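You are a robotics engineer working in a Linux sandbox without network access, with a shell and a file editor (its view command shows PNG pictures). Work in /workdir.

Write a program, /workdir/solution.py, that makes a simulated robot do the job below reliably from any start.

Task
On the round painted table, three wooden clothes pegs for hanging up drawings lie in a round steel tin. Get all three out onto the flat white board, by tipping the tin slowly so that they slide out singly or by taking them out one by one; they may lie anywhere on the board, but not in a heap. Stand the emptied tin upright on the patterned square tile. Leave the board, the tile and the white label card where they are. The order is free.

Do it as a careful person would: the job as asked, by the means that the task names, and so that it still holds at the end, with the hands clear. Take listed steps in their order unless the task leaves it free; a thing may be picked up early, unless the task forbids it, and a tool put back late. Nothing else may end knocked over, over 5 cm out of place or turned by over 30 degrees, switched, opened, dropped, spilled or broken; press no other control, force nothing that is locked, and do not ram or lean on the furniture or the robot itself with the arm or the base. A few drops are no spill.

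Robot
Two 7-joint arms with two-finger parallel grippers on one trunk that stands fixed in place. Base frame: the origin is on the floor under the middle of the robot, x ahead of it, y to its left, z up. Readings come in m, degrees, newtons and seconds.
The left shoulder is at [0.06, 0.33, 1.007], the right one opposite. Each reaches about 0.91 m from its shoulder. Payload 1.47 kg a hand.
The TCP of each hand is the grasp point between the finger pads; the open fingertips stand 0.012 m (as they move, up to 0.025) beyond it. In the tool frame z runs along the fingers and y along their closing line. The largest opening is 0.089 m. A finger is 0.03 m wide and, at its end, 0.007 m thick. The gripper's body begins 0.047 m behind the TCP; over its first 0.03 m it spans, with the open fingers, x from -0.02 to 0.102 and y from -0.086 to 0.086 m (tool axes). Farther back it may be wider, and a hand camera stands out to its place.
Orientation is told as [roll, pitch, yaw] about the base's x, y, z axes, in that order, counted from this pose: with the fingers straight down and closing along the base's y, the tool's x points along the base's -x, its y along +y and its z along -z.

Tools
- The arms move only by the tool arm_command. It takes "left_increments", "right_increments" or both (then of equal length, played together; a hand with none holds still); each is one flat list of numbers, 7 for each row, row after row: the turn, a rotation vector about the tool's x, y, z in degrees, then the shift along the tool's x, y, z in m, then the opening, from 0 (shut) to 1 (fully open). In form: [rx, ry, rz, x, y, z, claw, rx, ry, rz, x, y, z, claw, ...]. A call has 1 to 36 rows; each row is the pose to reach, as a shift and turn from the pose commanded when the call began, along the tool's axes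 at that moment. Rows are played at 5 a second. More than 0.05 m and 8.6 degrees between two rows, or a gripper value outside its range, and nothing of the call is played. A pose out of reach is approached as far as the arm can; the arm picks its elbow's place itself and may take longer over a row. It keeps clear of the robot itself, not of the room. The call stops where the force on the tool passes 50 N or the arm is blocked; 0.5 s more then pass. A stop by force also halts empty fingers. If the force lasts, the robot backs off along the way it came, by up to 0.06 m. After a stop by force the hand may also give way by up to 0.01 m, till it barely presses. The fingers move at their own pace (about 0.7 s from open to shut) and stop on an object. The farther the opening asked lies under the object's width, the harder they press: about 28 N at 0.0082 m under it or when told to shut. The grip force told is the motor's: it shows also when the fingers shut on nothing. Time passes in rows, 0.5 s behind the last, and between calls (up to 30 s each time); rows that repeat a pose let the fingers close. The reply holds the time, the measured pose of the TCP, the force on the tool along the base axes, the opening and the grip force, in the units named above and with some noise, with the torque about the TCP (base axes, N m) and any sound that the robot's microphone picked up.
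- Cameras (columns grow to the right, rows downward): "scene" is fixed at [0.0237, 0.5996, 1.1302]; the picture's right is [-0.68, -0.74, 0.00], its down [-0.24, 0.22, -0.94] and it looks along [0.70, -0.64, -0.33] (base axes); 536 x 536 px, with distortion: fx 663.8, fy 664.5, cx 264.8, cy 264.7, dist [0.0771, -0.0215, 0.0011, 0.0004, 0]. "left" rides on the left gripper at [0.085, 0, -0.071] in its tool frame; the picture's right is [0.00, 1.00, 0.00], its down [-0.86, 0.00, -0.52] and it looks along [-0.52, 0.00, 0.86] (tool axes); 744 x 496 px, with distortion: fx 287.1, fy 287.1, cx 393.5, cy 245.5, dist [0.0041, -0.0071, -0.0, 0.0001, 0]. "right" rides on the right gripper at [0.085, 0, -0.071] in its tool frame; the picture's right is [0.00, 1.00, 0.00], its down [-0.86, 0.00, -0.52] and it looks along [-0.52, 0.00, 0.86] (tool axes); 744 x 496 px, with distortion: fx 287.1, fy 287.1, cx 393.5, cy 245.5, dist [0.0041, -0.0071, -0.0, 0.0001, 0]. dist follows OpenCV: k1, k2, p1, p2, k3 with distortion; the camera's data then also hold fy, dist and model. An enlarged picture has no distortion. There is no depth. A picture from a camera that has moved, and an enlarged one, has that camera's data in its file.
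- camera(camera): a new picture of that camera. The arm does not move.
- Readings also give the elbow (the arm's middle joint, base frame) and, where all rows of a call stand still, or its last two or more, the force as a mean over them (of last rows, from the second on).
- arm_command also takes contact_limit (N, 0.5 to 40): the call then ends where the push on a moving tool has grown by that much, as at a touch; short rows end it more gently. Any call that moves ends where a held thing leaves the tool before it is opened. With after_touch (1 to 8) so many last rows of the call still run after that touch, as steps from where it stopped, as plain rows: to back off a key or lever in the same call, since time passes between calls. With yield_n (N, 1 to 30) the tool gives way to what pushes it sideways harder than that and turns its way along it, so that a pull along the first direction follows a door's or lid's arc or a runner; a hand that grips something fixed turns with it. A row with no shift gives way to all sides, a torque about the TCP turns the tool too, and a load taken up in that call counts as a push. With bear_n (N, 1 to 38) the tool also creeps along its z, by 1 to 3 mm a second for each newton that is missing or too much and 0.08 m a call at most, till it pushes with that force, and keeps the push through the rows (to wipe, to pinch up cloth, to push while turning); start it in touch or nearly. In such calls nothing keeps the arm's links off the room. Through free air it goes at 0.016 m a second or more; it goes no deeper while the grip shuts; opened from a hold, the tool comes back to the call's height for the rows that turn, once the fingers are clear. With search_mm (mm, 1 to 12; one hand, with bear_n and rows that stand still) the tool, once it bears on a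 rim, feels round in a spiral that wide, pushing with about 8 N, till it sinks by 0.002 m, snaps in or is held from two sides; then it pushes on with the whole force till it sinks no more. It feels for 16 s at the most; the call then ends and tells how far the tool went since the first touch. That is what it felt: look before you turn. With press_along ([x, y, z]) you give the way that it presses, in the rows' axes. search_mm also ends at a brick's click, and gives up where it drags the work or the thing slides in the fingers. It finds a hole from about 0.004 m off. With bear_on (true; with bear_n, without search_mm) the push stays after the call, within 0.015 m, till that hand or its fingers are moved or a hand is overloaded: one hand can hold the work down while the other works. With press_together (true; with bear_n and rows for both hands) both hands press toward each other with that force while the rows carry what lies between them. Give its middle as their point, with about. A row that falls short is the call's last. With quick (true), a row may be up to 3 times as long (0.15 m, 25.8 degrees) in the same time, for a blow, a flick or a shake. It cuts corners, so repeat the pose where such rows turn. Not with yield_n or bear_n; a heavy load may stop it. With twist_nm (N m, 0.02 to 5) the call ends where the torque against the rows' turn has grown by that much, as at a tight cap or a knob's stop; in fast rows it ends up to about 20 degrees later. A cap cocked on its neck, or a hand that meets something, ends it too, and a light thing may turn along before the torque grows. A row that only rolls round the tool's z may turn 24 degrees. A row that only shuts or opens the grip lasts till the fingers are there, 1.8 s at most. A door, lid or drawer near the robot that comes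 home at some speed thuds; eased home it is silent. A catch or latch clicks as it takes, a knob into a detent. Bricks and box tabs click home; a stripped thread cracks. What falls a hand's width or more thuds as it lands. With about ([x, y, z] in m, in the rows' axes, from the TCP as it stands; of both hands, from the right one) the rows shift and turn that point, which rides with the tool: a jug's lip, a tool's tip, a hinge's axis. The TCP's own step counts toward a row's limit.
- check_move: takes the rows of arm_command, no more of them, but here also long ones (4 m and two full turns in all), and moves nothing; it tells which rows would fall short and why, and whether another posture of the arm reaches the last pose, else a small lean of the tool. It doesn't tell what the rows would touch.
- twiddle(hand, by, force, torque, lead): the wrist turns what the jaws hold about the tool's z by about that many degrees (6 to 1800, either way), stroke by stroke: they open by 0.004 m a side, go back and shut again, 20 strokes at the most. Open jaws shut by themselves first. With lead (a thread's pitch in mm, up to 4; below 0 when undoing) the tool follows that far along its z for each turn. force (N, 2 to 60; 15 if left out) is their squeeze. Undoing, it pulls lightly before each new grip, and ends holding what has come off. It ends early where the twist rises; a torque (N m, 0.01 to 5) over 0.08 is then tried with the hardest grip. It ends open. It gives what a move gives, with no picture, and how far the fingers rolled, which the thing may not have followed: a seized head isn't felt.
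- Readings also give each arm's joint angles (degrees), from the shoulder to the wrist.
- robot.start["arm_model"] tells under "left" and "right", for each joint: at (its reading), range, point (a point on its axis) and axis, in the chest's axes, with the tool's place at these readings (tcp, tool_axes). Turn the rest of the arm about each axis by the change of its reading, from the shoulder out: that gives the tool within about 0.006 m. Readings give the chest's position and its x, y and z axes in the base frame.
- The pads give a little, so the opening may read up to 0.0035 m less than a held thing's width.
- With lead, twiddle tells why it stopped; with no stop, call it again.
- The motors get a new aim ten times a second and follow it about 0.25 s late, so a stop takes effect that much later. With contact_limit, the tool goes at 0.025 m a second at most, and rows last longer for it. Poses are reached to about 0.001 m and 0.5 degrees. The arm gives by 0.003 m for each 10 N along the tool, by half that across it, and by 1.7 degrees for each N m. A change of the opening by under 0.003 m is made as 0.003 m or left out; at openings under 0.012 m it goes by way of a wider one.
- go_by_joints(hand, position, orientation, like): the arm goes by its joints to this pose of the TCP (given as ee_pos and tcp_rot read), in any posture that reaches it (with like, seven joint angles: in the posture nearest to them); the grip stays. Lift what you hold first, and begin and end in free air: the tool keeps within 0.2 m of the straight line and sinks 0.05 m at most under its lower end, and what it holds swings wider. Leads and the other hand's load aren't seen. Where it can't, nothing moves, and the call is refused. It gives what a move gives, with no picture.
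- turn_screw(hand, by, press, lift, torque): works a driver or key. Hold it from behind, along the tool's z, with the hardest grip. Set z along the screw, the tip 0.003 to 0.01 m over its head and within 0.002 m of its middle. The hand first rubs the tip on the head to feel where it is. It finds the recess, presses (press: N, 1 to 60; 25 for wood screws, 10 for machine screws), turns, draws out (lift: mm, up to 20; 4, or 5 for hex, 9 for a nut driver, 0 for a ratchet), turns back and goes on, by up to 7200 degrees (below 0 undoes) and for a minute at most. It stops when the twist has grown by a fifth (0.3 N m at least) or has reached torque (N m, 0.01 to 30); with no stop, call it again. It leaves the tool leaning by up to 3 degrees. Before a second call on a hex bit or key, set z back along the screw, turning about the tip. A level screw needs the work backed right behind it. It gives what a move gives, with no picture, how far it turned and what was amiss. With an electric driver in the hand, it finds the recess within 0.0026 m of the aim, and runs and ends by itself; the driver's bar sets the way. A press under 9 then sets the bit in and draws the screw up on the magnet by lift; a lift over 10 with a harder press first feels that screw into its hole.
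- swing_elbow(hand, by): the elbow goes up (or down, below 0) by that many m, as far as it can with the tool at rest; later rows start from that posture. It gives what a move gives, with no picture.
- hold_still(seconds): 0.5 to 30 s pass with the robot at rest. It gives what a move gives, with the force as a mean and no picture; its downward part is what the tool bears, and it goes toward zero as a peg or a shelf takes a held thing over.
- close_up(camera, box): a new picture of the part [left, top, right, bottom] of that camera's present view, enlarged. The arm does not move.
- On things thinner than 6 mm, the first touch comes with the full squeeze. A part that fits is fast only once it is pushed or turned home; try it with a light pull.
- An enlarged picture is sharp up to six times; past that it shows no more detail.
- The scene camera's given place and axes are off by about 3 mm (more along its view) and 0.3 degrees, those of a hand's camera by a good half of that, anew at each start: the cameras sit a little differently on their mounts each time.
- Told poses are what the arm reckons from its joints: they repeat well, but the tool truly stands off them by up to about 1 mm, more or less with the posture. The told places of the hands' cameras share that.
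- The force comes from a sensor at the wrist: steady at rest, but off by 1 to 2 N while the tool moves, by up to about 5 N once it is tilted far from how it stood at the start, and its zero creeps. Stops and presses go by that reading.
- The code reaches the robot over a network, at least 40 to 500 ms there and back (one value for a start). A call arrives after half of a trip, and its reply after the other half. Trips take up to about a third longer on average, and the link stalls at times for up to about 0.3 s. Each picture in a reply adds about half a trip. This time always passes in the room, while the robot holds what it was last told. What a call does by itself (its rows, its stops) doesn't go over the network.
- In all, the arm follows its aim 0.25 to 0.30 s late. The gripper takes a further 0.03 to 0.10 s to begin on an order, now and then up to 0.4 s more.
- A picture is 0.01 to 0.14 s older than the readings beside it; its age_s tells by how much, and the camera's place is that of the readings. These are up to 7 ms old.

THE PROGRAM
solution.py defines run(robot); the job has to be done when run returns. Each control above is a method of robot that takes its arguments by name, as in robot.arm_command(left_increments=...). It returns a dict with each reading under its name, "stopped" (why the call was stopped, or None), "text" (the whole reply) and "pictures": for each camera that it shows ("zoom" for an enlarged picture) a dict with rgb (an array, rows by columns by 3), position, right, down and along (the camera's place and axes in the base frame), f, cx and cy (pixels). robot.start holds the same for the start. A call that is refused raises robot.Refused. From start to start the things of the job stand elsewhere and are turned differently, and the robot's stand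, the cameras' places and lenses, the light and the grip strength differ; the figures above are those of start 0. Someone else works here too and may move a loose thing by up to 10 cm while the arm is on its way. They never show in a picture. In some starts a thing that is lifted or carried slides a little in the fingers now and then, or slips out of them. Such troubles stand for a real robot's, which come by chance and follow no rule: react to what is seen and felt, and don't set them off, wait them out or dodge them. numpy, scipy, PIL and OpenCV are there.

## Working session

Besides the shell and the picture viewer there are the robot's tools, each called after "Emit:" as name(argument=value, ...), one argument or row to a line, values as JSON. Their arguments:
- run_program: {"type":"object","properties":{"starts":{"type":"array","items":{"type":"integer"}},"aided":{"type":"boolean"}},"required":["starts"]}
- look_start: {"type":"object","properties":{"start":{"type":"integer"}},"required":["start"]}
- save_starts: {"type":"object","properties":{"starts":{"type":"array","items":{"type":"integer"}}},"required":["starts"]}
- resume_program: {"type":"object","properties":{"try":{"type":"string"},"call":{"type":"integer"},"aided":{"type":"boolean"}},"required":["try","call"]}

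Start 0 reads:
time: 0.0
left_ee_pos: [0.4616, 0.3009, 0.9872]
left_tcp_rot: [0.0, -0.1, 0.0]
left_contact_force: [0.0, 0.0, 0.0]
left_torque: [0.0, 0.0, 0.0]
left_gripper_width: 0.0888
left_grip_force: 0.0
left_joint angles: [75.5, -31.8, -60.4, 126.3, -28.7, 72.9, -151.6]
left_elbow: [0.0709, 0.4691, 1.2699]
right_ee_pos: [0.4462, -0.1251, 0.9887]
right_tcp_rot: [-0.1, -0.1, 0.0]
right_contact_force: [0.0, 0.0, 0.0]
right_torque: [0.0, 0.0, 0.0]
right_gripper_width: 0.0888
right_grip_force: 0.0
right_joint angles: [40.0, -7.0, -11.5, 120.9, -1.7, 65.9, -150.7]
right_elbow: [0.0781, -0.328, 1.3041]
chest position: [-0.0002, 0.0001, 1.007]
chest axes: [[1.0, -0.0004, 0.0], [0.0004, 1.0, 0.0], [0.0, 0.0, 1.0]]
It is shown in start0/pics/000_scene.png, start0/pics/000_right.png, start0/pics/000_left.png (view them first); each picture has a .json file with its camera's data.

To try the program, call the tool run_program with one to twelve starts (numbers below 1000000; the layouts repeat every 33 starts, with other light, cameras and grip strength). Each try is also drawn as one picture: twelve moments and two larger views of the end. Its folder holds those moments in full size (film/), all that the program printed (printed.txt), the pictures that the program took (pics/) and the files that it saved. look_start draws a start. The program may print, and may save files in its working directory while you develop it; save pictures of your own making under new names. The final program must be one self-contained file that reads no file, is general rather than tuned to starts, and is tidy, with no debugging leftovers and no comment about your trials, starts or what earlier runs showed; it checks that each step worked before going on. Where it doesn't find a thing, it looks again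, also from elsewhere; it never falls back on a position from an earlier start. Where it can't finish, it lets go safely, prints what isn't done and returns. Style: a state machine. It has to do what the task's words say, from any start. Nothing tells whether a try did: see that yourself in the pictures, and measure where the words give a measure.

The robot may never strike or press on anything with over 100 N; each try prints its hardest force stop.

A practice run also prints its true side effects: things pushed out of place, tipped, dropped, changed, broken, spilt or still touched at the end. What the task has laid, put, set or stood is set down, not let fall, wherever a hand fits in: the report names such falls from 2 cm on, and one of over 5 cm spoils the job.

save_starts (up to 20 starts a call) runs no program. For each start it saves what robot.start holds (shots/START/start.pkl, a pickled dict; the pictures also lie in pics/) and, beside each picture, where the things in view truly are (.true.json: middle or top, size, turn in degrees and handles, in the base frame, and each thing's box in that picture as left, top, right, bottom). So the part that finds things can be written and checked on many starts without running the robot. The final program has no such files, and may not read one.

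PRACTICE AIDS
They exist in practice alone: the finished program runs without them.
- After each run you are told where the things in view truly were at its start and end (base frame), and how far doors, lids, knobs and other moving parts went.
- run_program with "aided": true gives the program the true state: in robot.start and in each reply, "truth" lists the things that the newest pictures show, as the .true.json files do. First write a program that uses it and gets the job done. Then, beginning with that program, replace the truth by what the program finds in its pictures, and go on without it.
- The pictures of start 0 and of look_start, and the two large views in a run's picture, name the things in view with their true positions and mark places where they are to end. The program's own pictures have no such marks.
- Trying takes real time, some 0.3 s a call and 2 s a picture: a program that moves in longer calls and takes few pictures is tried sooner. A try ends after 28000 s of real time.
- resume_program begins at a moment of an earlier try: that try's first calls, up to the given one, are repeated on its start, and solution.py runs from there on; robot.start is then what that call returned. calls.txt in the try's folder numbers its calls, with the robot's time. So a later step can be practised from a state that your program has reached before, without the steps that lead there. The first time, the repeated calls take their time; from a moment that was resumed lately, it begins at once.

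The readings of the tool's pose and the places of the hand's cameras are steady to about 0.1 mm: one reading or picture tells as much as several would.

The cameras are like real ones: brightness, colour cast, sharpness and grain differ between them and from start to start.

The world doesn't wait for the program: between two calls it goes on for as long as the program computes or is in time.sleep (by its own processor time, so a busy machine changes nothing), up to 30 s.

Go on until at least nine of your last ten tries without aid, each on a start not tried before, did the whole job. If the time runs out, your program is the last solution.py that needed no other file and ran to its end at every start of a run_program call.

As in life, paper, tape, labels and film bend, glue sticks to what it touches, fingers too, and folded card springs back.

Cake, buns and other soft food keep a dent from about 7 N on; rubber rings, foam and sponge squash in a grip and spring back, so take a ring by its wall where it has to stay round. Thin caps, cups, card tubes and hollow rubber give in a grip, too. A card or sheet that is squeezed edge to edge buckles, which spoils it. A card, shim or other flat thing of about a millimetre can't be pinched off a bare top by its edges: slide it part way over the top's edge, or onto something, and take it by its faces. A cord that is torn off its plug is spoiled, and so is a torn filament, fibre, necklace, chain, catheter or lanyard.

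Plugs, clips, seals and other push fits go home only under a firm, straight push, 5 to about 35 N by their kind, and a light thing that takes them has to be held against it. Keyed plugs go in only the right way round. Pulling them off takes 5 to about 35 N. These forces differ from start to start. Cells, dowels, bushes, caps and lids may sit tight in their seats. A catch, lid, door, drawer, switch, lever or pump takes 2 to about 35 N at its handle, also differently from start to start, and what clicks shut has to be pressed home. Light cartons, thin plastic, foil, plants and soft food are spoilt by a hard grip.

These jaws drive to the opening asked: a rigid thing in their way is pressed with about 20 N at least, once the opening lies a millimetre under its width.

```bash
cd /workdir; ls -laR . | head -60; cat start0/pics/*.json
```

```text
.:
total 16
drwxr-xr-x  4 agent agent 4096 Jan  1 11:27 .
drwxr-xr-x 22 root  root  4096 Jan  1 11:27 ..
drwxr-xr-x  2 agent agent 4096 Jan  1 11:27 pics
drwxr-xr-x  3 agent agent 4096 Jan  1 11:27 start0

./pics:
total 8
drwxr-xr-x 2 agent agent 4096 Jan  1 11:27 .
drwxr-xr-x 4 agent agent 4096 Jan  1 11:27 ..

./start0:
total 12
drwxr-xr-x 3 agent agent 4096 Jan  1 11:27 .
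drwxr-xr-x 4 agent agent 4096 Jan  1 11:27 ..
drwxr-xr-x 2 agent agent 4096 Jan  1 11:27 pics

./start0/pics:
total 1396
drwxr-xr-x 2 agent agent   4096 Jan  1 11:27 .
drwxr-xr-x 3 agent agent   4096 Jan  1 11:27 ..
-rw-r--r-- 1 agent agent    268 Jan  1  1970 000_left.json
-rw-r--r-- 1 agent agent 578815 Jan  1  1970 000_left.png
-rw-r--r-- 1 agent agent    271 Jan  1  1970 000_right.json
-rw-r--r-- 1 agent agent 449282 Jan  1  1970 000_right.png
-rw-r--r-- 1 agent agent    276 Jan  1  1970 000_scene.json
-rw-r--r-- 1 agent agent 374202 Jan  1  1970 000_scene.png
{"position": [0.3759, 0.3012, 1.058], "right": [0.0009, 1.0, 0.0015], "down": [0.8554, -0.0015, 0.518], "along": [0.518, 0.0009, -0.8554], "f": 287.1, "cx": 393.5, "cy": 245.5, "fy": 287.1, "dist": [0.0041, -0.0071, -0.0, 0.0001, 0], "model": "radial", "age_s": 0.023}{"position": [0.3611, -0.1248, 1.0593], "right": [0.0012, 1.0, -0.001], "down": [0.8554, -0.0006, 0.518], "along": [0.518, -0.0014, -0.8554], "f": 287.1, "cx": 393.5, "cy": 245.5, "fy": 287.1, "dist": [0.0041, -0.0071, -0.0, 0.0001, 0], "model": "radial", "age_s": 0.033}{"position": [0.0237, 0.5996, 1.1302], "right": [-0.6751, -0.7377, 0.0], "down": [-0.2435, 0.2228, -0.944], "along": [0.6964, -0.6373, -0.3301], "f": 663.8, "cx": 264.8, "cy": 264.7, "fy": 664.5, "dist": [0.0771, -0.0215, 0.0011, 0.0004, 0], "model": "radial", "age_s": 0.091}
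```

View /workdir/start0/pics/000_scene.png

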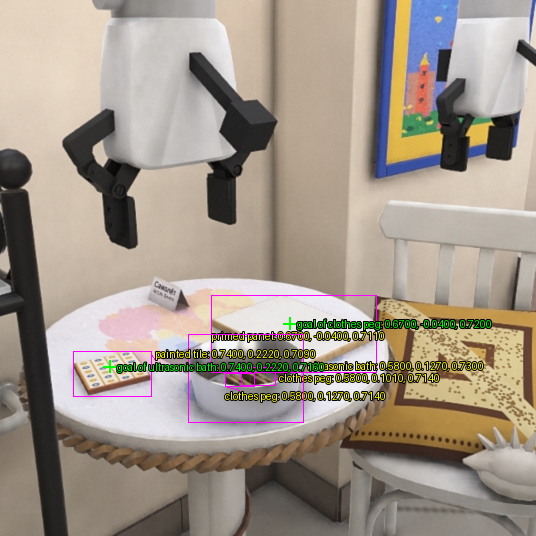

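View /workdir/start0/pics/000_right.png

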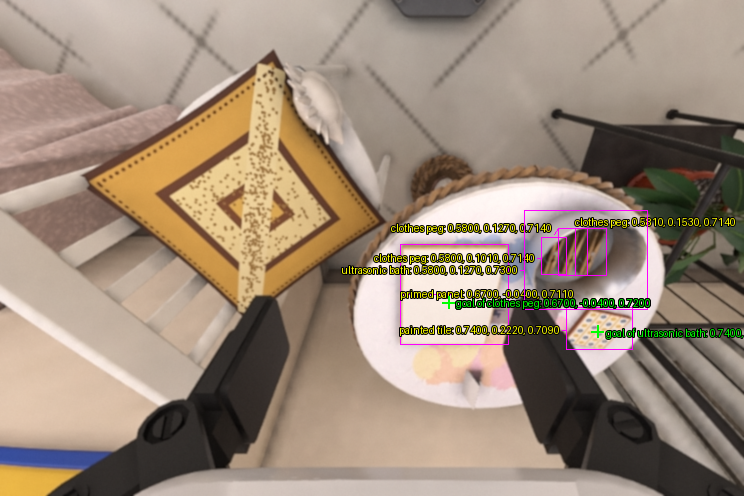

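View /workdir/start0/pics/000_left.png

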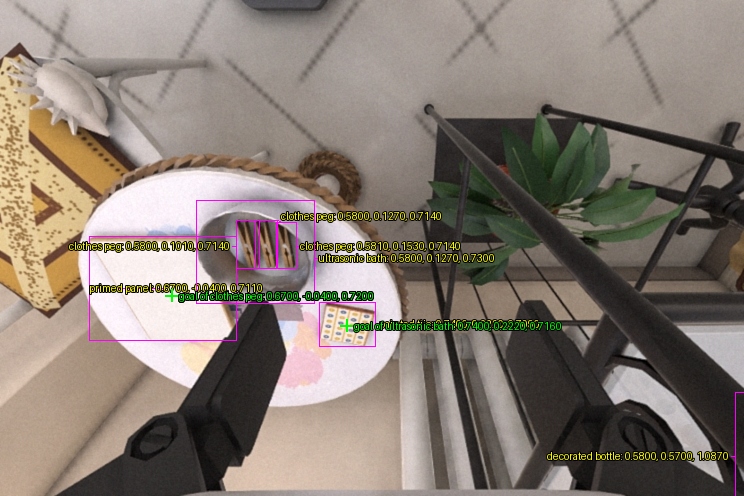

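Emit:
save_starts(
  starts=[0,1,2,3,4,5,6,7,8,9,10,11,12,13,14,15,16,17,18,19],
)

```text
shots/0: start.pkl, pics/000_scene.true.json, pics/000_right.true.json, pics/000_left.true.json
shots/1: start.pkl, pics/000_scene.true.json, pics/000_right.true.json, pics/000_left.true.json
shots/2: start.pkl, pics/000_scene.true.json, pics/000_right.true.json, pics/000_left.true.json
shots/3: start.pkl, pics/000_scene.true.json, pics/000_right.true.json, pics/000_left.true.json
shots/4: start.pkl, pics/000_scene.true.json, pics/000_right.true.json, pics/000_left.true.json
shots/5: start.pkl, pics/000_scene.true.json, pics/000_right.true.json, pics/000_left.true.json
shots/6: start.pkl, pics/000_scene.true.json, pics/000_right.true.json, pics/000_left.true.json
shots/7: start.pkl, pics/000_scene.true.json, pics/000_right.true.json, pics/000_left.true.json
shots/8: start.pkl, pics/000_scene.true.json, pics/000_right.true.json, pics/000_left.true.json
shots/9: start.pkl, pics/000_scene.true.json, pics/000_right.true.json, pics/000_left.true.json
shots/10: start.pkl, pics/000_scene.true.json, pics/000_right.true.json, pics/000_left.true.json
shots/11: start.pkl, pics/000_scene.true.json, pics/000_right.true.json, pics/000_left.true.json
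shots/12: start.pkl, pics/000_scene.true.json, pics/000_right.true.json, pics/000_left.true.json
shots/13: start.pkl, pics/000_scene.true.json, pics/000_right.true.json, pics/000_left.true.json
shots/14: start.pkl, pics/000_scene.true.json, pics/000_right.true.json, pics/000_left.true.json
shots/15: start.pkl, pics/000_scene.true.json, pics/000_right.true.json, pics/000_left.true.json
shots/16: start.pkl, pics/000_scene.true.json, pics/000_right.true.json, pics/000_left.true.json
shots/17: start.pkl, pics/000_scene.true.json, pics/000_right.true.json, pics/000_left.true.json
shots/18: start.pkl, pics/000_scene.true.json, pics/000_right.true.json, pics/000_left.true.json
shots/19: start.pkl, pics/000_scene.true.json, pics/000_right.true.json, pics/000_left.true.json
```

```bash
cd /workdir; ls -R shots | head -40; cat shots/0/pics/*.true.json; nproc; free -g; python3 -c "import cv2, scipy, numpy, sys; print(cv2.__version__, scipy.__version__, numpy.__version__, sys.version)"; pip list 2>/dev/null
```

```text
shots:
0
1
10
11
12
13
14
15
16
17
18
19
2
3
4
5
6
7
8
9

shots/0:
pics
start.pkl

shots/0/pics:
000_left.json
000_left.png
000_left.true.json
000_right.json
000_right.png
000_right.true.json
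000_scene.json
000_scene.png
000_scene.true.json

shots/1:
pics
start.pkl
{"time_s": 0.0, "things": [{"name": "clothes peg", "centre": [0.58, 0.127, 0.714], "size": [0.072, 0.012, 0.01], "yaw": -1.0, "tilt": 0, "foot_top_z": [0.709, 0.719], "box": [255, 220, 277, 268]}, {"name": "primed panel", "centre": [0.67, -0.04, 0.711], "size": [0.2, 0.15, 0.012], "yaw": 180.0, "tilt": 0, "foot_top_z": [0.705, 0.717], "box": [89, 236, 236, 340]}, {"name": "clothes peg", "centre": [0.58, 0.101, 0.714], "size": [0.072, 0.012, 0.01], "yaw": -1.0, "tilt": 0, "foot_top_z": [0.709, 0.719], "box": [236, 220, 259, 268]}, {"name": "clothes peg", "centre": [0.581, 0.153, 0.714], "size": [0.072, 0.012, 0.01], "yaw": -1.0, "tilt": 0, "foot_top_z": [0.709, 0.719], "box": [276, 222, 296, 268]}, {"name": "ultrasonic bath", "centre": [0.58, 0.127, 0.73], "size": [0.14, 0.136, 0.05], "yaw": -1.0, "tilt": 0, "foot_top_z": [0.705, 0.755], "box": [196, 200, 314, 303]}, {"name": "painted tile", "centre": [0.74, 0.222, 0.709], "size": [0.08, 0.08, 0.008], "yaw": 165.0, "tilt": 0, "foot_top_z": [0.705, 0.713], "box": [319, 302, 375, 346]}, {"name": "decorated bottle", "centre": [0.58, 0.57, 1.087], "size": [0.096, 0.096, 0.265], "yaw": -140.0, "tilt": 0, "foot_top_z": [0.955, 1.22], "box": [735, 392, 797, 516]}]}{"time_s": 0.0, "things": [{"name": "clothes peg", "centre": [0.58, 0.127, 0.714], "size": [0.072, 0.012, 0.01], "yaw": -1.0, "tilt": 0, "foot_top_z": [0.709, 0.719], "box": [558, 228, 587, 275]}, {"name": "primed panel", "centre": [0.67, -0.04, 0.711], "size": [0.2, 0.15, 0.012], "yaw": 180.0, "tilt": 0, "foot_top_z": [0.705, 0.717], "box": [400, 244, 508, 344]}, {"name": "clothes peg", "centre": [0.58, 0.101, 0.714], "size": [0.072, 0.012, 0.01], "yaw": -1.0, "tilt": 0, "foot_top_z": [0.709, 0.719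], "box": [541, 237, 566, 274]}, {"name": "clothes peg", "centre": [0.581, 0.153, 0.714], "size": [0.072, 0.012, 0.01], "yaw": -1.0, "tilt": 0, "foot_top_z": [0.709, 0.719], "box": [575, 228, 606, 275]}, {"name": "ultrasonic bath", "centre": [0.58, 0.127, 0.73], "size": [0.14, 0.136, 0.05], "yaw": -1.0, "tilt": 0, "foot_top_z": [0.705, 0.755], "box": [524, 210, 647, 309]}, {"name": "painted tile", "centre": [0.74, 0.222, 0.709], "size": [0.08, 0.08, 0.008], "yaw": 165.0, "tilt": 0, "foot_top_z": [0.705, 0.713], "box": [566, 307, 632, 349]}, {"name": "decorated bottle", "centre": [0.58, 0.57, 1.087], "size": [0.096, 0.096, 0.265], "yaw": -140.0, "tilt": 0, "foot_top_z": [0.955, 1.22]}]}{"time_s": 0.0, "things": [{"name": "clothes peg", "centre": [0.58, 0.127, 0.714], "size": [0.072, 0.012, 0.01], "yaw": -1.0, "tilt": 0, "foot_top_z": [0.709, 0.719], "box": [225, 373, 254, 386]}, {"name": "primed panel", "centre": [0.67, -0.04, 0.711], "size": [0.2, 0.15, 0.012], "yaw": 180.0, "tilt": 0, "foot_top_z": [0.705, 0.717], "box": [211, 295, 376, 372]}, {"name": "clothes peg", "centre": [0.58, 0.101, 0.714], "size": [0.072, 0.012, 0.01], "yaw": -1.0, "tilt": 0, "foot_top_z": [0.709, 0.719], "box": [241, 367, 275, 385]}, {"name": "clothes peg", "centre": [0.581, 0.153, 0.714], "size": [0.072, 0.012, 0.01], "yaw": -1.0, "tilt": 0, "foot_top_z": [0.709, 0.719]}, {"name": "ultrasonic bath", "centre": [0.58, 0.127, 0.73], "size": [0.14, 0.136, 0.05], "yaw": -1.0, "tilt": 0, "foot_top_z": [0.705, 0.755], "box": [188, 334, 303, 422]}, {"name": "painted tile", "centre": [0.74, 0.222, 0.709], "size": [0.08, 0.08, 0.008], "yaw": 165.0, "tilt": 0, "foot_top_z": [0.705, 0.713], "box": [73, 351, 151, 396]}, {"name": "decorated bottle", "centre": [0.58, 0.57, 1.087], "size": [0.096, 0.096, 0.265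], "yaw": -140.0, "tilt": 0, "foot_top_z": [0.955, 1.22]}]}2
               total        used        free      shared  buff/cache   available
Mem:               3           0           3           0           0           3
Swap:              0           0           0
4.12.0 1.16.1 2.3.5 3.13.15 (main, Aug  5 2026, 12:25:43) [GCC 15.3.0]
```

Emit:
save_starts(
  starts=[20,21,22,23,24,25,26,27,28,29,30,31,32],
)

```text
shots/20: start.pkl, pics/000_scene.true.json, pics/000_right.true.json, pics/000_left.true.json
shots/21: start.pkl, pics/000_scene.true.json, pics/000_right.true.json, pics/000_left.true.json
shots/22: start.pkl, pics/000_scene.true.json, pics/000_right.true.json, pics/000_left.true.json
shots/23: start.pkl, pics/000_scene.true.json, pics/000_right.true.json, pics/000_left.true.json
shots/24: start.pkl, pics/000_scene.true.json, pics/000_right.true.json, pics/000_left.true.json
shots/25: start.pkl, pics/000_scene.true.json, pics/000_right.true.json, pics/000_left.true.json
shots/26: start.pkl, pics/000_scene.true.json, pics/000_right.true.json, pics/000_left.true.json
shots/27: start.pkl, pics/000_scene.true.json, pics/000_right.true.json, pics/000_left.true.json
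shots/28: start.pkl, pics/000_scene.true.json, pics/000_right.true.json, pics/000_left.true.json
shots/29: start.pkl, pics/000_scene.true.json, pics/000_right.true.json, pics/000_left.true.json
shots/30: start.pkl, pics/000_scene.true.json, pics/000_right.true.json, pics/000_left.true.json
shots/31: start.pkl, pics/000_scene.true.json, pics/000_right.true.json, pics/000_left.true.json
shots/32: start.pkl, pics/000_scene.true.json, pics/000_right.true.json, pics/000_left.true.json
```

```bash
cd /workdir; cat > summ.py <<'E'
import json,glob,pickle,sys,os
for s in sorted(map(int,os.listdir('shots'))):
    th={}
    for c in ['scene','left','right']:
        for t in json.load(open(f'shots/{s}/pics/000_{c}.true.json'))['things']:
            th.setdefault((t['name'],tuple(t['centre'])),t)
    st=pickle.load(open(f'shots/{s}/start.pkl','rb'))
    print('==',s,st['left_ee_pos'],st['right_ee_pos'],st['left_tcp_rot'],st['right_tcp_rot'],st['chest position'])
    for k,t in sorted(th.items()):
        print('   ',t['name'],t['centre'],t['size'],t['yaw'],t['foot_top_z'])
E
python3 summ.py | head -150; python3 -c "
import pickle
st=pickle.load(open('shots/0/start.pkl','rb'))
for k,v in st.items():
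    if k!='pictures': print(k,v)
print({c:list(p) for c,p in st['pictures'].items()})"
```

```text
== 0 [0.4616, 0.3009, 0.9872] [0.4462, -0.1251, 0.9887] [0.0, -0.1, 0.0] [-0.1, -0.1, 0.0] [-0.0002, 0.0001, 1.007]
    clothes peg [0.58, 0.101, 0.714] [0.072, 0.012, 0.01] -1.0 [0.709, 0.719]
    clothes peg [0.58, 0.127, 0.714] [0.072, 0.012, 0.01] -1.0 [0.709, 0.719]
    clothes peg [0.581, 0.153, 0.714] [0.072, 0.012, 0.01] -1.0 [0.709, 0.719]
    decorated bottle [0.58, 0.57, 1.087] [0.096, 0.096, 0.265] -140.0 [0.955, 1.22]
    painted tile [0.74, 0.222, 0.709] [0.08, 0.08, 0.008] 165.0 [0.705, 0.713]
    primed panel [0.67, -0.04, 0.711] [0.2, 0.15, 0.012] 180.0 [0.705, 0.717]
    ultrasonic bath [0.58, 0.127, 0.73] [0.14, 0.136, 0.05] -1.0 [0.705, 0.755]
== 1 [0.4147, 0.2675, 1.0414] [0.4518, -0.1018, 1.0137] [0.0, 0.0, 0.1] [0.0, 0.0, 0.0] [-0.0, -0.0001, 1.0069]
    clothes peg [0.58, 0.074, 0.714] [0.072, 0.012, 0.01] -180.0 [0.709, 0.719]
    clothes peg [0.58, 0.1, 0.714] [0.072, 0.012, 0.01] -180.0 [0.709, 0.719]
    clothes peg [0.58, 0.126, 0.714] [0.072, 0.012, 0.01] -180.0 [0.709, 0.719]
    decorated bottle [0.53, 0.52, 1.087] [0.096, 0.096, 0.265] -140.0 [0.955, 1.22]
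    painted tile [0.733, 0.111, 0.709] [0.08, 0.08, 0.008] 26.0 [0.705, 0.713]
    primed panel [0.62, -0.09, 0.711] [0.2, 0.15, 0.012] -180.0 [0.705, 0.717]
    ultrasonic bath [0.58, 0.1, 0.73] [0.14, 0.136, 0.05] -180.0 [0.705, 0.755]
== 2 [0.4358, 0.3083, 1.0414] [0.4615, -0.0356, 0.9463] [0.0, 0.0, 0.0] [0.0, 0.0, 0.0] [-0.0, -0.0, 1.007]
    clothes peg [0.638, 0.236, 0.714] [0.072, 0.012, 0.01] 4.0 [0.709, 0.719]
    clothes peg [0.64, 0.21, 0.714] [0.072, 0.012, 0.01] 4.0 [0.709, 0.719]
    clothes peg [0.642, 0.184, 0.714] [0.072, 0.012, 0.01] 4.0 [0.709, 0.719]
    decorated bottle [0.58, 0.57, 1.087] [0.096, 0.096, 0.265] -140.0 [0.955, 1.22]
    painted tile [0.791, 0.119, 0.709] [0.08, 0.08, 0.008] 47.0 [0.705, 0.713]
    primed panel [0.67, -0.04, 0.711] [0.2, 0.15, 0.012] -180.0 [0.705, 0.717]
    ultrasonic bath [0.64, 0.21, 0.73] [0.14, 0.136, 0.05] 4.0 [0.705, 0.755]
== 3 [0.4365, 0.3142, 1.0409] [0.4448, -0.1282, 0.9857] [0.0, 0.0, 0.0] [0.0, 0.0, 0.0] [-0.0001, 0.0, 1.007]
    clothes peg [0.53, 0.124, 0.714] [0.072, 0.012, 0.01] -180.0 [0.709, 0.719]
    clothes peg [0.53, 0.15, 0.714] [0.072, 0.012, 0.01] -180.0 [0.709, 0.719]
    clothes peg [0.53, 0.176, 0.714] [0.072, 0.012, 0.01] -180.0 [0.709, 0.719]
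    decorated bottle [0.48, 0.57, 1.087] [0.096, 0.096, 0.265] -140.0 [0.955, 1.22]
    painted tile [0.708, 0.17, 0.709] [0.08, 0.08, 0.008] 136.0 [0.705, 0.713]
    primed panel [0.57, -0.04, 0.711] [0.2, 0.15, 0.012] -180.0 [0.705, 0.717]
    seashell lamp base with its shade [0.635, 0.65, 1.167] [0.204, 0.204, 0.425] -180.0 [0.955, 1.38]
    ultrasonic bath [0.53, 0.15, 0.73] [0.14, 0.136, 0.05] -180.0 [0.705, 0.755]
== 4 [0.5064, 0.3928, 0.9869] [0.452, -0.1009, 0.9786] [0.0, 0.1, 0.2] [0.0, 0.0, 0.0] [0.0001, -0.0001, 1.0071]
    clothes peg [0.58, 0.124, 0.714] [0.072, 0.012, 0.01] 180.0 [0.709, 0.719]
    clothes peg [0.58, 0.15, 0.714] [0.072, 0.012, 0.01] 180.0 [0.709, 0.719]
    clothes peg [0.58, 0.176, 0.714] [0.072, 0.012, 0.01] -180.0 [0.709, 0.719]
    decorated bottle [0.53, 0.57, 1.087] [0.096, 0.096, 0.265] -140.0 [0.955, 1.22]
    painted tile [0.795, 0.166, 0.709] [0.08, 0.08, 0.008] -144.0 [0.705, 0.713]
    primed panel [0.62, -0.04, 0.711] [0.2, 0.15, 0.012] -180.0 [0.705, 0.717]
    seashell lamp base with its shade [0.685, 0.65, 1.167] [0.204, 0.204, 0.425] -180.0 [0.955, 1.38]
    ultrasonic bath [0.58, 0.15, 0.73] [0.14, 0.136, 0.05] -180.0 [0.705, 0.755]
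== 5 [0.4218, 0.1908, 1.0414] [0.4444, -0.1301, 1.0367] [0.0, 0.0, 0.0] [0.0, -0.1, 0.0] [-0.0, 0.0001, 1.0072]
    clothes peg [0.549, 0.087, 0.714] [0.072, 0.012, 0.01] 0.0 [0.709, 0.719]
    clothes peg [0.549, 0.113, 0.714] [0.072, 0.012, 0.01] 0.0 [0.709, 0.719]
    clothes peg [0.549, 0.139, 0.714] [0.072, 0.012, 0.01] 0.0 [0.709, 0.719]
    decorated bottle [0.48, 0.47, 1.087] [0.096, 0.096, 0.265] -140.0 [0.955, 1.22]
    painted tile [0.703, 0.006, 0.709] [0.08, 0.08, 0.008] 3.0 [0.705, 0.713]
    primed panel [0.57, -0.14, 0.711] [0.2, 0.15, 0.012] -180.0 [0.705, 0.717]
    ultrasonic bath [0.549, 0.113, 0.73] [0.14, 0.136, 0.05] 0.0 [0.705, 0.755]
== 6 [0.4362, 0.3077, 1.0415] [0.4453, -0.1256, 1.0342] [0.0, 0.0, 0.0] [0.0, 0.0, 0.0] [0.0001, 0.0, 1.007]
    clothes peg [0.612, 0.19, 0.714] [0.072, 0.012, 0.01] -157.0 [0.709, 0.719]
    clothes peg [0.622, 0.166, 0.714] [0.072, 0.012, 0.01] -157.0 [0.709, 0.719]
    clothes peg [0.632, 0.142, 0.714] [0.072, 0.012, 0.01] -157.0 [0.709, 0.719]
    decorated bottle [0.58, 0.57, 1.087] [0.096, 0.096, 0.265] -140.0 [0.955, 1.22]
    painted tile [0.848, 0.181, 0.709] [0.08, 0.08, 0.008] -5.0 [0.705, 0.713]
    primed panel [0.67, -0.04, 0.711] [0.2, 0.15, 0.012] 180.0 [0.705, 0.717]
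    ultrasonic bath [0.622, 0.166, 0.73] [0.14, 0.136, 0.05] -157.0 [0.705, 0.755]
== 7 [0.4257, 0.3237, 1.0415] [0.4585, -0.0643, 1.0355] [-0.1, -0.1, 0.0] [0.1, 0.0, -0.1] [0.0001, 0.0, 1.007]
    clothes peg [0.631, 0.23, 0.714] [0.072, 0.012, 0.01] -179.0 [0.709, 0.719]
    clothes peg [0.632, 0.204, 0.714] [0.072, 0.012, 0.01] -179.0 [0.709, 0.719]
    clothes peg [0.633, 0.178, 0.714] [0.072, 0.012, 0.01] -179.0 [0.709, 0.719]
    decorated bottle [0.53, 0.57, 1.087] [0.096, 0.096, 0.265] -140.0 [0.955, 1.22]
    painted tile [0.811, 0.137, 0.709] [0.08, 0.08, 0.008] 35.0 [0.705, 0.713]
    primed panel [0.62, -0.04, 0.711] [0.2, 0.15, 0.012] 180.0 [0.705, 0.717]
    ultrasonic bath [0.632, 0.204, 0.73] [0.14, 0.136, 0.05] -179.0 [0.705, 0.755]
== 8 [0.444, 0.2204, 0.9921] [0.4526, -0.0956, 0.9958] [0.0, 0.0, -0.1] [0.0, 0.0, 0.0] [0.0, -0.0, 1.0069]
    clothes peg [0.58, 0.074, 0.714] [0.072, 0.012, 0.01] -180.0 [0.709, 0.719]
    clothes peg [0.58, 0.1, 0.714] [0.072, 0.012, 0.01] -180.0 [0.709, 0.719]
    clothes peg [0.58, 0.126, 0.714] [0.072, 0.012, 0.01] -180.0 [0.709, 0.719]
    decorated bottle [0.53, 0.52, 1.087] [0.096, 0.096, 0.265] -140.0 [0.955, 1.22]
    painted tile [0.758, 0.075, 0.709] [0.08, 0.08, 0.008] 96.0 [0.705, 0.713]
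    primed panel [0.62, -0.09, 0.711] [0.2, 0.15, 0.012] -180.0 [0.705, 0.717]
    ultrasonic bath [0.58, 0.1, 0.73] [0.14, 0.136, 0.05] -180.0 [0.705, 0.755]
== 9 [0.3008, 0.2508, 0.9369] [0.6114, -0.126, 0.9455] [0.0, 0.0, -0.1] [0.0, 0.0, -0.1] [0.0001, -0.0001, 1.007]
    clothes peg [0.495, 0.182, 0.714] [0.072, 0.012, 0.01] -176.0 [0.709, 0.719]
    clothes peg [0.497, 0.156, 0.714] [0.072, 0.012, 0.01] -176.0 [0.709, 0.719]
    clothes peg [0.499, 0.13, 0.714] [0.072, 0.012, 0.01] -176.0 [0.709, 0.719]
    exhibit label [0.79, 0.03, 0.724] [0.076, 0.032, 0.038] 180.0 [0.705, 0.743]
    painted tile [0.717, 0.193, 0.709] [0.08, 0.08, 0.008] -79.0 [0.705, 0.713]
    primed panel [0.57, -0.04, 0.711] [0.2, 0.15, 0.012] 180.0 [0.705, 0.717]
    ultrasonic bath [0.497, 0.156, 0.73] [0.14, 0.136, 0.05] -176.0 [0.705, 0.755]
== 10 [0.4322, 0.2865, 1.0145] [0.4807, -0.1857, 0.9855] [0.0, 0.0, 0.0] [0.0, 0.0, -0.1] [-0.0001, -0.0001, 1.0069]
    clothes peg [0.557, 0.054, 0.714] [0.072, 0.012, 0.01] 172.0 [0.709, 0.719]
    clothes peg [0.56, 0.08, 0.714] [0.072, 0.012, 0.01] 172.0 [0.709, 0.719]
    clothes peg [0.564, 0.106, 0.714] [0.072, 0.012, 0.01] 172.0 [0.709, 0.719]
    decorated bottle [0.53, 0.52, 1.087] [0.096, 0.096, 0.265] -140.0 [0.955, 1.22]
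    painted tile [0.776, 0.148, 0.709] [0.08, 0.08, 0.008] -166.0 [0.705, 0.713]
    primed panel [0.62, -0.09, 0.711] [0.2, 0.15, 0.012] 180.0 [0.705, 0.717]
    ultrasonic bath [0.56, 0.08, 0.73] [0.14, 0.136, 0.05] 172.0 [0.705, 0.755]
== 11 [0.5596, 0.3387, 1.0101] [0.433, -0.1638, 1.0381] [0.0, -0.1, 0.0] [0.1, 0.0, -0.2] [0.0, -0.0, 1.007]
    clothes peg [0.53, 0.074, 0.714] [0.072, 0.012, 0.01] 180.0 [0.709, 0.719]
    clothes peg [0.53, 0.1, 0.714] [0.072, 0.012, 0.01] 180.0 [0.709, 0.719]
    clothes peg [0.53, 0.126, 0.714] [0.072, 0.012, 0.01] 180.0 [0.709, 0.719]
    decorated bottle [0.48, 0.52, 1.087] [0.096, 0.096, 0.265] -140.0 [0.955, 1.22]
    painted tile [0.669, 0.089, 0.709] [0.08, 0.08, 0.008] 175.0 [0.705, 0.713]
    primed panel [0.57, -0.09, 0.711] [0.2, 0.15, 0.012] 180.0 [0.705, 0.717]
    seashell lamp base with its shade [0.635, 0.6, 1.167] [0.204, 0.204, 0.425] 180.0 [0.955, 1.38]
    ultrasonic bath [0.53, 0.1, 0.73] [0.14, 0.136, 0.05] 180.0 [0.705, 0.755]
== 12 [0.4624, -0.0227, 0.9648] [0.4254, -0.4866, 0.9525] [0.0, 0.0, 0.0] [0.0, -0.1, 0.0] [-0.0001, 0.0001, 1.0072]
    clothes peg [0.533, -0.358, 0.714] [0.072, 0.012, 0.01] 135.0 [0.709, 0.719]
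    clothes peg [0.552, -0.339, 0.714] [0.072, 0.012, 0.01] 135.0 [0.709, 0.719]
    clothes peg [0.57, -0.321, 0.714] [0.072, 0.012, 0.01] 135.0 [0.709, 0.719]
    decorated bottle [0.813, -0.007, 1.087] [0.096, 0.096, 0.265] 175.0 [0.955, 1.22]
    exhibit label [0.651, -0.608, 0.724] [0.076, 0.032, 0.038] 135.0 [0.705, 0.743]
    painted tile [0.702, -0.515, 0.709] [0.08, 0.08, 0.008] 100.0 [0.705, 0.713]
    primed panel [0.445, -0.502, 0.711] [0.2, 0.15, 0.012] 135.0 [0.705, 0.717]
    ultrasonic bath [0.552, -0.339, 0.73] [0.14, 0.136, 0.05] 135.0 [0.705, 0.755]
== 13 [0.4795, 0.307, 1.0023] [0.4511, -0.103, 0.9741] [0.1, -0.1, 0.1] [0.0, 0.0, 0.0] [-0.0, -0.0, 1.0069]
    clothes peg [0.58, 0.124, 0.714] [0.072, 0.012, 0.01] -180.0 [0.709, 0.719]
    clothes peg [0.58, 0.15, 0.714] [0.072, 0.012, 0.01] -180.0 [0.709, 0.719]
    clothes peg [0.58, 0.176, 0.714] [0.072, 0.012, 0.01] -180.0 [0.709, 0.719]
    decorated bottle [0.53, 0.57, 1.087] [0.096, 0.096, 0.265] -140.0 [0.955, 1.22]
    painted tile [0.787, 0.186, 0.709] [0.08, 0.08, 0.008] 35.0 [0.705, 0.713]
    primed panel [0.62, -0.04, 0.711] [0.2, 0.15, 0.012] -180.0 [0.705, 0.717]
    ultrasonic bath [0.58, 0.15, 0.73] [0.14, 0.136, 0.05] -180.0 [0.705, 0.755]
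== 14 [0.4906, 0.2114, 0.9854] [0.4841, -0.123, 0.9735] [0.3, -0.1, 0.0] [-0.1, -0.1, 0.2] [0.0001, -0.0001, 1.007]
    clothes peg [0.606, 0.046, 0.714] [0.072, 0.012, 0.01] -5.0 [0.709, 0.719]
    clothes peg [0.608, 0.072, 0.714] [0.072, 0.012, 0.01] -5.0 [0.709, 0.719]
    clothes peg [0.61, 0.098, 0.714] [0.072, 0.012, 0.01] -5.0 [0.709, 0.719]
    decorated bottle [0.53, 0.47, 1.087] [0.096, 0.096, 0.265] -140.0 [0.955, 1.22]
    exhibit label [0.84, -0.07, 0.724] [0.076, 0.032, 0.038] 180.0 [0.705, 0.743]
    painted tile [0.798, 0.127, 0.709] [0.08, 0.08, 0.008] -180.0 [0.705, 0.713]
    primed panel [0.62, -0.14, 0.711] [0.2, 0.15, 0.012] 180.0 [0.705, 0.717]
    ultrasonic bath [0.608, 0.072, 0.73] [0.14, 0.136, 0.05] -5.0 [0.705, 0.755]
== 15 [0.443, 0.2984, 1.0414] [0.4873, -0.0997, 1.0293] [0.1, 0.0, 0.0] [0.0, 0.0, 0.0] [0.0001, -0.0001, 1.0071]
    clothes peg [0.562, 0.074, 0.714] [0.072, 0.012, 0.01] 169.0 [0.709, 0.719]
    clothes peg [0.567, 0.099, 0.714] [0.072, 0.012, 0.01] 169.0 [0.709, 0.719]
    clothes peg [0.572, 0.124, 0.714] [0.072, 0.012, 0.01] 169.0 [0.709, 0.719]
    decorated bottle [0.48, 0.52, 1.087] [0.096, 0.096, 0.265] -140.0 [0.955, 1.22]
    exhibit label [0.79, -0.02, 0.724] [0.076, 0.032, 0.038] -180.0 [0.705, 0.743]
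    painted tile [0.717, 0.104, 0.709] [0.08, 0.08, 0.008] 21.0 [0.705, 0.713]
    primed panel [0.57, -0.09, 0.711] [0.2, 0.15, 0.012] -180.0 [0.705, 0.717]
    seashell lamp base with its shade [0.635, 0.6, 1.167] [0.204, 0.204, 0.425] -180.0 [0.955, 1.38]
    ultrasonic bath [0.567, 0.099, 0.73] [0.14, 0.136, 0.05] 169.0 [0.705, 0.755]
== 16 [0.5763, 0.209, 0.9644] [0.4417, -0.1385, 0.9837] [0.0, 0.0, 0.1] [0.0, -0.1, 0.0] [-0.0001, -0.0001, 1.0069]
    clothes peg [0.56, 0.029, 0.714] [0.072, 0.012, 0.01] -17.0 [0.709, 0.719]
    clothes peg [0.568, 0.054, 0.714] [0.072, 0.012, 0.01] -17.0 [0.709, 0.719]
    clothes peg [0.576, 0.079, 0.714] [0.072, 0.012, 0.01] -17.0 [0.709, 0.719]
    painted tile [0.739, 0.064, 0.709] [0.08, 0.08, 0.008] 42.0 [0.705, 0.713]
    primed panel [0.62, -0.14, 0.711] [0.2, 0.15, 0.012] -180.0 [0.705, 0.717]
    ultrasonic bath [0.568, 0.054, 0.73] [0.14, 0.136, 0.05] -17.0 [0.705, 0.755]
== 17 [0.459, 0.2354, 0.9734] [0.4583, -0.0659, 1.0394] [0.2, -0.1, -0.1] [0.0, 0.0, -0.1] [-0.0, -0.0001, 1.007]
    clothes peg [0.535, 0.142, 0.714] [0.072, 0.012, 0.01] 18.0 [0.709, 0.719]
    clothes peg [0.543, 0.117, 0.714] [0.072, 0.012, 0.01] 18.0 [0.709, 0.719]
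    clothes peg [0.551, 0.092, 0.714] [0.072, 0.012, 0.01] 18.0 [0.709, 0.719]
    decorated bottle [0.48, 0.52, 1.087] [0.096, 0.096, 0.265] -140.0 [0.955, 1.22]
    painted tile [0.706, 0.176, 0.709] [0.08, 0.08, 0.008] -87.0 [0.705, 0.713]
    primed panel [0.57, -0.09, 0.711] [0.2, 0.15, 0.012] 180.0 [0.705, 0.717]
    ultrasonic bath [0.543, 0.117, 0.73] [0.14, 0.136, 0.05] 18.0 [0.705, 0.755]
stopped None
text time: 0.0
left_ee_pos: [0.4616, 0.3009, 0.9872]
left_tcp_rot: [0.0, -0.1, 0.0]
left_contact_force: [0.0, 0.0, 0.0]
left_torque: [0.0, 0.0, 0.0]
left_gripper_width: 0.0888
left_grip_force: 0.0
left_joint angles: [75.5, -31.8, -60.4, 126.3, -28.7, 72.9, -151.6]
left_elbow: [0.0709, 0.4691, 1.2699]
right_ee_pos: [0.4462, -0.1251, 0.9887]
right_tcp_rot: [-0.1, -0.1, 0.0]
right_contact_force: [0.0, 0.0, 0.0]
right_torque: [0.0, 0.0, 0.0]
right_gripper_width: 0.0888
right_grip_force: 0.0
right_joint angles: [40.0, -7.0, -11.5, 120.9, -1.7, 65.9, -150.7]
right_elbow: [0.0781, -0.328, 1.3041]
chest position: [-0.0002, 0.0001, 1.007]
chest axes: [[1.0, -0.0004, 0.0], [0.0004, 1.0, 0.0], [0.0, 0.0, 1.0]]
time 0.0
left_ee_pos [0.4616, 0.3009, 0.9872]
left_tcp_rot [0.0, -0.1, 0.0]
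left_contact_force [0.0, 0.0, 0.0]
left_torque [0.0, 0.0, 0.0]
left_gripper_width 0.0888
left_grip_force 0.0
left_joint angles [75.5, -31.8, -60.4, 126.3, -28.7, 72.9, -151.6]
left_elbow [0.0709, 0.4691, 1.2699]
right_ee_pos [0.4462, -0.1251, 0.9887]
right_tcp_rot [-0.1, -0.1, 0.0]
right_contact_force [0.0, 0.0, 0.0]
right_torque [0.0, 0.0, 0.0]
right_gripper_width 0.0888
right_grip_force 0.0
right_joint angles [40.0, -7.0, -11.5, 120.9, -1.7, 65.9, -150.7]
right_elbow [0.0781, -0.328, 1.3041]
chest position [-0.0002, 0.0001, 1.007]
chest axes [[1.0, -0.0004, 0.0], [0.0004, 1.0, 0.0], [0.0, 0.0, 1.0]]
arm_model {'left': {'at': [75.53, -31.78, -60.44, 126.31, -28.7, 72.87, -151.59], 'range': [[-175.0, 175.0], [-116.0, 118.0], [-175.0, 175.0], [-3.0, 181.0], [-175.0, 175.0], [-95.0, 178.0], [-175.0, 175.0]], 'point': [[0.06, 0.33, 0.0], [0.06, 0.33, 0.0], [0.0214, 0.4794, 0.2491], [0.0712, 0.4695, 0.2627], [0.3945, 0.3372, 0.227], [0.3945, 0.3372, 0.227], [0.4614, 0.3011, 0.1301]], 'axis': [[0.0, 0.0, -1.0], [0.9683, 0.2498, 0.0], [0.1316, -0.51, -0.85], [0.293, 0.8392, -0.4581], [-0.841, 0.4542, 0.294], [0.4754, 0.8798, 0.0009], [-0.001, -0.0005, 1.0]], 'slides': [False, False, False, False, False, False, False], 'tcp': [0.4616, 0.3012, -0.0197], 'tool_axes': [[-1.0, -0.0003, -0.001], [-0.0003, 1.0, 0.0005], [0.001, 0.0005, -1.0]]}, 'right': {'at': [40.0, -7.02, -11.45, 120.94, -1.65, 65.95, -150.7], 'range': [[-175.0, 175.0], [-116.0, 118.0], [-175.0, 175.0], [-3.0, 181.0], [-175.0, 175.0], [-95.0, 178.0], [-175.0, 175.0]], 'point': [[0.06, -0.33, 0.0], [0.06, -0.33, 0.0], [0.0326, -0.353, 0.2908], [0.0784, -0.3282, 0.2971], [0.3798, -0.1617, 0.2283], [0.3798, -0.1617, 0.2283], [0.4462, -0.1247, 0.1313]], 'axis': [[0.0, 0.0, 1.0], [-0.6428, 0.766, 0.0], [-0.0936, -0.0786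, 0.9925], [-0.4791, 0.8775, 0.0243], [0.7967, 0.4462, -0.4075], [-0.4895, 0.872, -0.0021], [0.001, -0.0018, -1.0]], 'slides': [False, False, False, False, False, False, False], 'tcp': [0.4463, -0.125, -0.0185], 'tool_axes': [[-1.0, 0.0, -0.001], [0.0, 1.0, -0.0018], [0.001, -0.0018, -1.0]]}}
{'scene': ['position', 'right', 'down', 'along', 'f', 'cx', 'cy', 'fy', 'dist', 'model', 'age_s', 'rgb'], 'right': ['position', 'right', 'down', 'along', 'f', 'cx', 'cy', 'fy', 'dist', 'model', 'age_s', 'rgb'], 'left': ['position', 'right', 'down', 'along', 'f', 'cx', 'cy', 'fy', 'dist', 'model', 'age_s', 'rgb']}
```

```bash
cd /workdir; python3 summ.py | tail -n +151 | grep -v "clothes peg"; cat > mont.py <<'E'
import pickle,sys,numpy as np,cv2
def mont(ims,cols,scale=1.0):
    ims=[cv2.resize(i,None,fx=scale,fy=scale,interpolation=cv2.INTER_AREA) for i in ims]
    h=max(i.shape[0] for i in ims); w=max(i.shape[1] for i in ims)
    rows=(len(ims)+cols-1)//cols
    o=np.zeros((rows*h,cols*w,3),np.uint8)
    for k,i in enumerate(ims):
        o[k//cols*h:k//cols*h+i.shape[0],k%cols*w:k%cols*w+i.shape[1]]=i
    return o
if __name__=='__main__':
    cam=sys.argv[1]; ss=list(map(int,sys.argv[4:]))
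    ims=[]
    for s in ss:
        im=pickle.load(open(f'shots/{s}/start.pkl','rb'))['pictures'][cam]['rgb'][:,:,::-1].copy()
        cv2.putText(im,str(s),(5,30),0,1,(0,0,255),2); ims.append(im)
    cv2.imwrite('/tmp/m.png',mont(ims,int(sys.argv[2]),float(sys.argv[3])))
E
python3 mont.py scene 6 0.6 $(seq 0 32); cp /tmp/m.png /tmp/m_scene.png;  python3 mont.py left 4 0.65 $(seq 0 19); cp /tmp/m.png /tmp/m_left.png
```

```text
== 18 [0.3265, 0.2159, 0.9686] [0.57, -0.0906, 0.9355] [0.0, 0.0, 0.0] [-0.1, 0.0, 0.0] [-0.0001, -0.0, 1.007]
    decorated bottle [0.48, 0.52, 1.087] [0.096, 0.096, 0.265] -140.0 [0.955, 1.22]
    exhibit label [0.79, -0.02, 0.724] [0.076, 0.032, 0.038] 180.0 [0.705, 0.743]
    painted round table [0.635, 0.01, 0.352] [0.51, 0.51, 0.705] 180.0 [0.0, 0.705]
    painted tile [0.777, 0.101, 0.709] [0.08, 0.08, 0.008] 60.0 [0.705, 0.713]
    primed panel [0.57, -0.09, 0.711] [0.2, 0.15, 0.012] 180.0 [0.705, 0.717]
    ultrasonic bath [0.624, 0.15, 0.73] [0.14, 0.136, 0.05] -180.0 [0.705, 0.755]
== 19 [0.4296, 0.1729, 1.0122] [0.555, -0.2091, 0.9807] [0.0, 0.0, 0.0] [-0.1, 0.0, -0.1] [0.0001, -0.0001, 1.007]
    decorated bottle [0.53, 0.47, 1.087] [0.096, 0.096, 0.265] -140.0 [0.955, 1.22]
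    exhibit label [0.84, -0.07, 0.724] [0.076, 0.032, 0.038] 180.0 [0.705, 0.743]
    painted tile [0.783, 0.072, 0.709] [0.08, 0.08, 0.008] -51.0 [0.705, 0.713]
    primed panel [0.62, -0.14, 0.711] [0.2, 0.15, 0.012] 180.0 [0.705, 0.717]
    ultrasonic bath [0.547, 0.042, 0.73] [0.14, 0.136, 0.05] -18.0 [0.705, 0.755]
== 20 [0.3984, 0.2352, 1.0415] [0.5886, -0.16, 0.9494] [0.0, 0.0, -0.1] [0.0, -0.1, -0.1] [0.0001, -0.0001, 1.007]
    decorated bottle [0.53, 0.57, 1.087] [0.096, 0.096, 0.265] -140.0 [0.955, 1.22]
    exhibit label [0.84, 0.03, 0.724] [0.076, 0.032, 0.038] 180.0 [0.705, 0.743]
    painted tile [0.785, 0.136, 0.709] [0.08, 0.08, 0.008] 101.0 [0.705, 0.713]
    primed panel [0.62, -0.04, 0.711] [0.2, 0.15, 0.012] 180.0 [0.705, 0.717]
    ultrasonic bath [0.58, 0.15, 0.73] [0.14, 0.136, 0.05] 180.0 [0.705, 0.755]
== 21 [0.4033, 0.2891, 1.0412] [0.4456, -0.1251, 1.0255] [0.0, 0.1, -0.1] [0.0, 0.0, 0.0] [0.0002, -0.0, 1.0071]
    decorated bottle [0.53, 0.57, 1.087] [0.096, 0.096, 0.265] -140.0 [0.955, 1.22]
    painted tile [0.83, 0.118, 0.709] [0.08, 0.08, 0.008] 114.0 [0.705, 0.713]
    primed panel [0.62, -0.04, 0.711] [0.2, 0.15, 0.012] 180.0 [0.705, 0.717]
    ultrasonic bath [0.58, 0.15, 0.73] [0.14, 0.136, 0.05] 180.0 [0.705, 0.755]
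== 22 [0.4871, 0.2186, 0.9805] [0.5231, -0.1135, 0.9547] [0.0, 0.0, -0.1] [0.0, -0.1, -0.1] [0.0002, 0.0001, 1.007]
    exhibit label [0.84, -0.02, 0.724] [0.076, 0.032, 0.038] 180.0 [0.705, 0.743]
    painted tile [0.77, 0.074, 0.709] [0.08, 0.08, 0.008] 121.0 [0.705, 0.713]
    primed panel [0.62, -0.09, 0.711] [0.2, 0.15, 0.012] 180.0 [0.705, 0.717]
    ultrasonic bath [0.58, 0.1, 0.73] [0.14, 0.136, 0.05] 180.0 [0.705, 0.755]
== 23 [0.4617, 0.2702, 0.9812] [0.4508, -0.1044, 0.9772] [0.0, -0.2, 0.1] [0.0, 0.0, 0.0] [-0.0, -0.0, 1.0072]
    painted tile [0.827, 0.165, 0.709] [0.08, 0.08, 0.008] -67.0 [0.705, 0.713]
    primed panel [0.62, -0.04, 0.711] [0.2, 0.15, 0.012] -180.0 [0.705, 0.717]
    ultrasonic bath [0.58, 0.15, 0.73] [0.14, 0.136, 0.05] -180.0 [0.705, 0.755]
== 24 [0.3979, 0.236, 1.0413] [0.4596, -0.0532, 0.963] [0.0, 0.0, -0.1] [0.0, 0.0, 0.0] [-0.0, -0.0001, 1.007]
    decorated bottle [0.53, 0.57, 1.087] [0.096, 0.096, 0.265] -140.0 [0.955, 1.22]
    painted tile [0.812, 0.149, 0.709] [0.08, 0.08, 0.008] -118.0 [0.705, 0.713]
    primed panel [0.62, -0.04, 0.711] [0.2, 0.15, 0.012] 180.0 [0.705, 0.717]
    ultrasonic bath [0.565, 0.15, 0.73] [0.14, 0.136, 0.05] -15.0 [0.705, 0.755]
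== 25 [0.4439, 0.4622, 1.042] [0.4593, 0.055, 1.0304] [0.0, 0.0, 0.0] [0.1, 0.0, 0.0] [0.0001, 0.0001, 1.007]
    exhibit label [0.679, 0.58, 0.724] [0.076, 0.032, 0.038] -135.0 [0.705, 0.743]
    painted tile [0.542, 0.636, 0.709] [0.08, 0.08, 0.008] 2.0 [0.705, 0.713]
    primed panel [0.573, 0.375, 0.711] [0.2, 0.15, 0.012] -135.0 [0.705, 0.717]
    ultrasonic bath [0.4, 0.511, 0.73] [0.14, 0.136, 0.05] 36.0 [0.705, 0.755]
== 26 [0.418, 0.2837, 1.0412] [0.4802, -0.1107, 1.0292] [0.0, 0.1, -0.1] [0.1, -0.1, -0.1] [0.0, -0.0, 1.0069]
    decorated bottle [0.48, 0.52, 1.087] [0.096, 0.096, 0.265] -140.0 [0.955, 1.22]
    exhibit label [0.79, -0.02, 0.724] [0.076, 0.032, 0.038] 180.0 [0.705, 0.743]
    painted tile [0.695, 0.14, 0.709] [0.08, 0.08, 0.008] -103.0 [0.705, 0.713]
    primed panel [0.57, -0.09, 0.711] [0.2, 0.15, 0.012] 180.0 [0.705, 0.717]
    seashell lamp base with its shade [0.635, 0.6, 1.167] [0.204, 0.204, 0.425] 180.0 [0.955, 1.38]
    ultrasonic bath [0.526, 0.12, 0.73] [0.14, 0.136, 0.05] 1.0 [0.705, 0.755]
== 27 [0.3081, 0.2419, 0.9644] [0.4575, -0.0706, 1.0207] [0.0, 0.0, 0.0] [0.0, 0.0, 0.0] [-0.0, -0.0, 1.007]
    decorated bottle [0.53, 0.52, 1.087] [0.096, 0.096, 0.265] -140.0 [0.955, 1.22]
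    painted tile [0.755, 0.121, 0.709] [0.08, 0.08, 0.008] 44.0 [0.705, 0.713]
    primed panel [0.62, -0.09, 0.711] [0.2, 0.15, 0.012] -180.0 [0.705, 0.717]
    ultrasonic bath [0.592, 0.153, 0.73] [0.14, 0.136, 0.05] 1.0 [0.705, 0.755]
== 28 [0.3098, 0.2401, 0.9431] [0.4836, -0.1613, 0.9395] [0.0, 0.0, 0.0] [0.0, -0.1, -0.1] [-0.0, -0.0002, 1.0068]
    painted tile [0.792, 0.113, 0.709] [0.08, 0.08, 0.008] -81.0 [0.705, 0.713]
    primed panel [0.62, -0.04, 0.711] [0.2, 0.15, 0.012] 180.0 [0.705, 0.717]
    ultrasonic bath [0.519, 0.128, 0.73] [0.14, 0.136, 0.05] -6.0 [0.705, 0.755]
== 29 [0.4386, 0.3, 1.0408] [0.446, -0.1228, 0.9955] [-0.1, 0.1, 0.0] [0.0, 0.0, 0.0] [0.0002, -0.0, 1.007]
    decorated bottle [0.58, 0.52, 1.087] [0.096, 0.096, 0.265] -140.0 [0.955, 1.22]
    painted tile [0.861, 0.069, 0.709] [0.08, 0.08, 0.008] -136.0 [0.705, 0.713]
    primed panel [0.67, -0.09, 0.711] [0.2, 0.15, 0.012] 180.0 [0.705, 0.717]
    ultrasonic bath [0.69, 0.136, 0.73] [0.14, 0.136, 0.05] -7.0 [0.705, 0.755]
== 30 [0.4262, 0.3383, 1.041] [0.4545, -0.0874, 1.0009] [0.1, -0.1, 0.2] [0.0, 0.0, 0.0] [0.0001, -0.0001, 1.0069]
    decorated bottle [0.58, 0.57, 1.087] [0.096, 0.096, 0.265] -140.0 [0.955, 1.22]
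    painted tile [0.803, 0.179, 0.709] [0.08, 0.08, 0.008] 122.0 [0.705, 0.713]
    primed panel [0.67, -0.04, 0.711] [0.2, 0.15, 0.012] -180.0 [0.705, 0.717]
    ultrasonic bath [0.614, 0.163, 0.73] [0.14, 0.136, 0.05] 179.0 [0.705, 0.755]
== 31 [0.4134, 0.2935, 1.0409] [0.6073, -0.1341, 0.9319] [0.0, 0.1, 0.0] [0.1, 0.0, -0.1] [0.0001, -0.0001, 1.0071]
    decorated bottle [0.58, 0.57, 1.087] [0.096, 0.096, 0.265] -140.0 [0.955, 1.22]
    exhibit label [0.89, 0.03, 0.724] [0.076, 0.032, 0.038] 180.0 [0.705, 0.743]
    painted tile [0.797, 0.19, 0.709] [0.08, 0.08, 0.008] -137.0 [0.705, 0.713]
    primed panel [0.67, -0.04, 0.711] [0.2, 0.15, 0.012] 180.0 [0.705, 0.717]
    ultrasonic bath [0.63, 0.15, 0.73] [0.14, 0.136, 0.05] 180.0 [0.705, 0.755]
== 32 [0.4784, 0.2369, 0.974] [0.6093, -0.1476, 0.9383] [-0.1, 0.0, 0.0] [0.0, -0.1, 0.0] [-0.0001, 0.0002, 1.007]
    exhibit label [0.84, -0.02, 0.724] [0.076, 0.032, 0.038] -180.0 [0.705, 0.743]
    painted tile [0.742, 0.124, 0.709] [0.08, 0.08, 0.008] -56.0 [0.705, 0.713]
    primed panel [0.62, -0.09, 0.711] [0.2, 0.15, 0.012] -180.0 [0.705, 0.717]
    ultrasonic bath [0.593, 0.126, 0.73] [0.14, 0.136, 0.05] 2.0 [0.705, 0.755]
```

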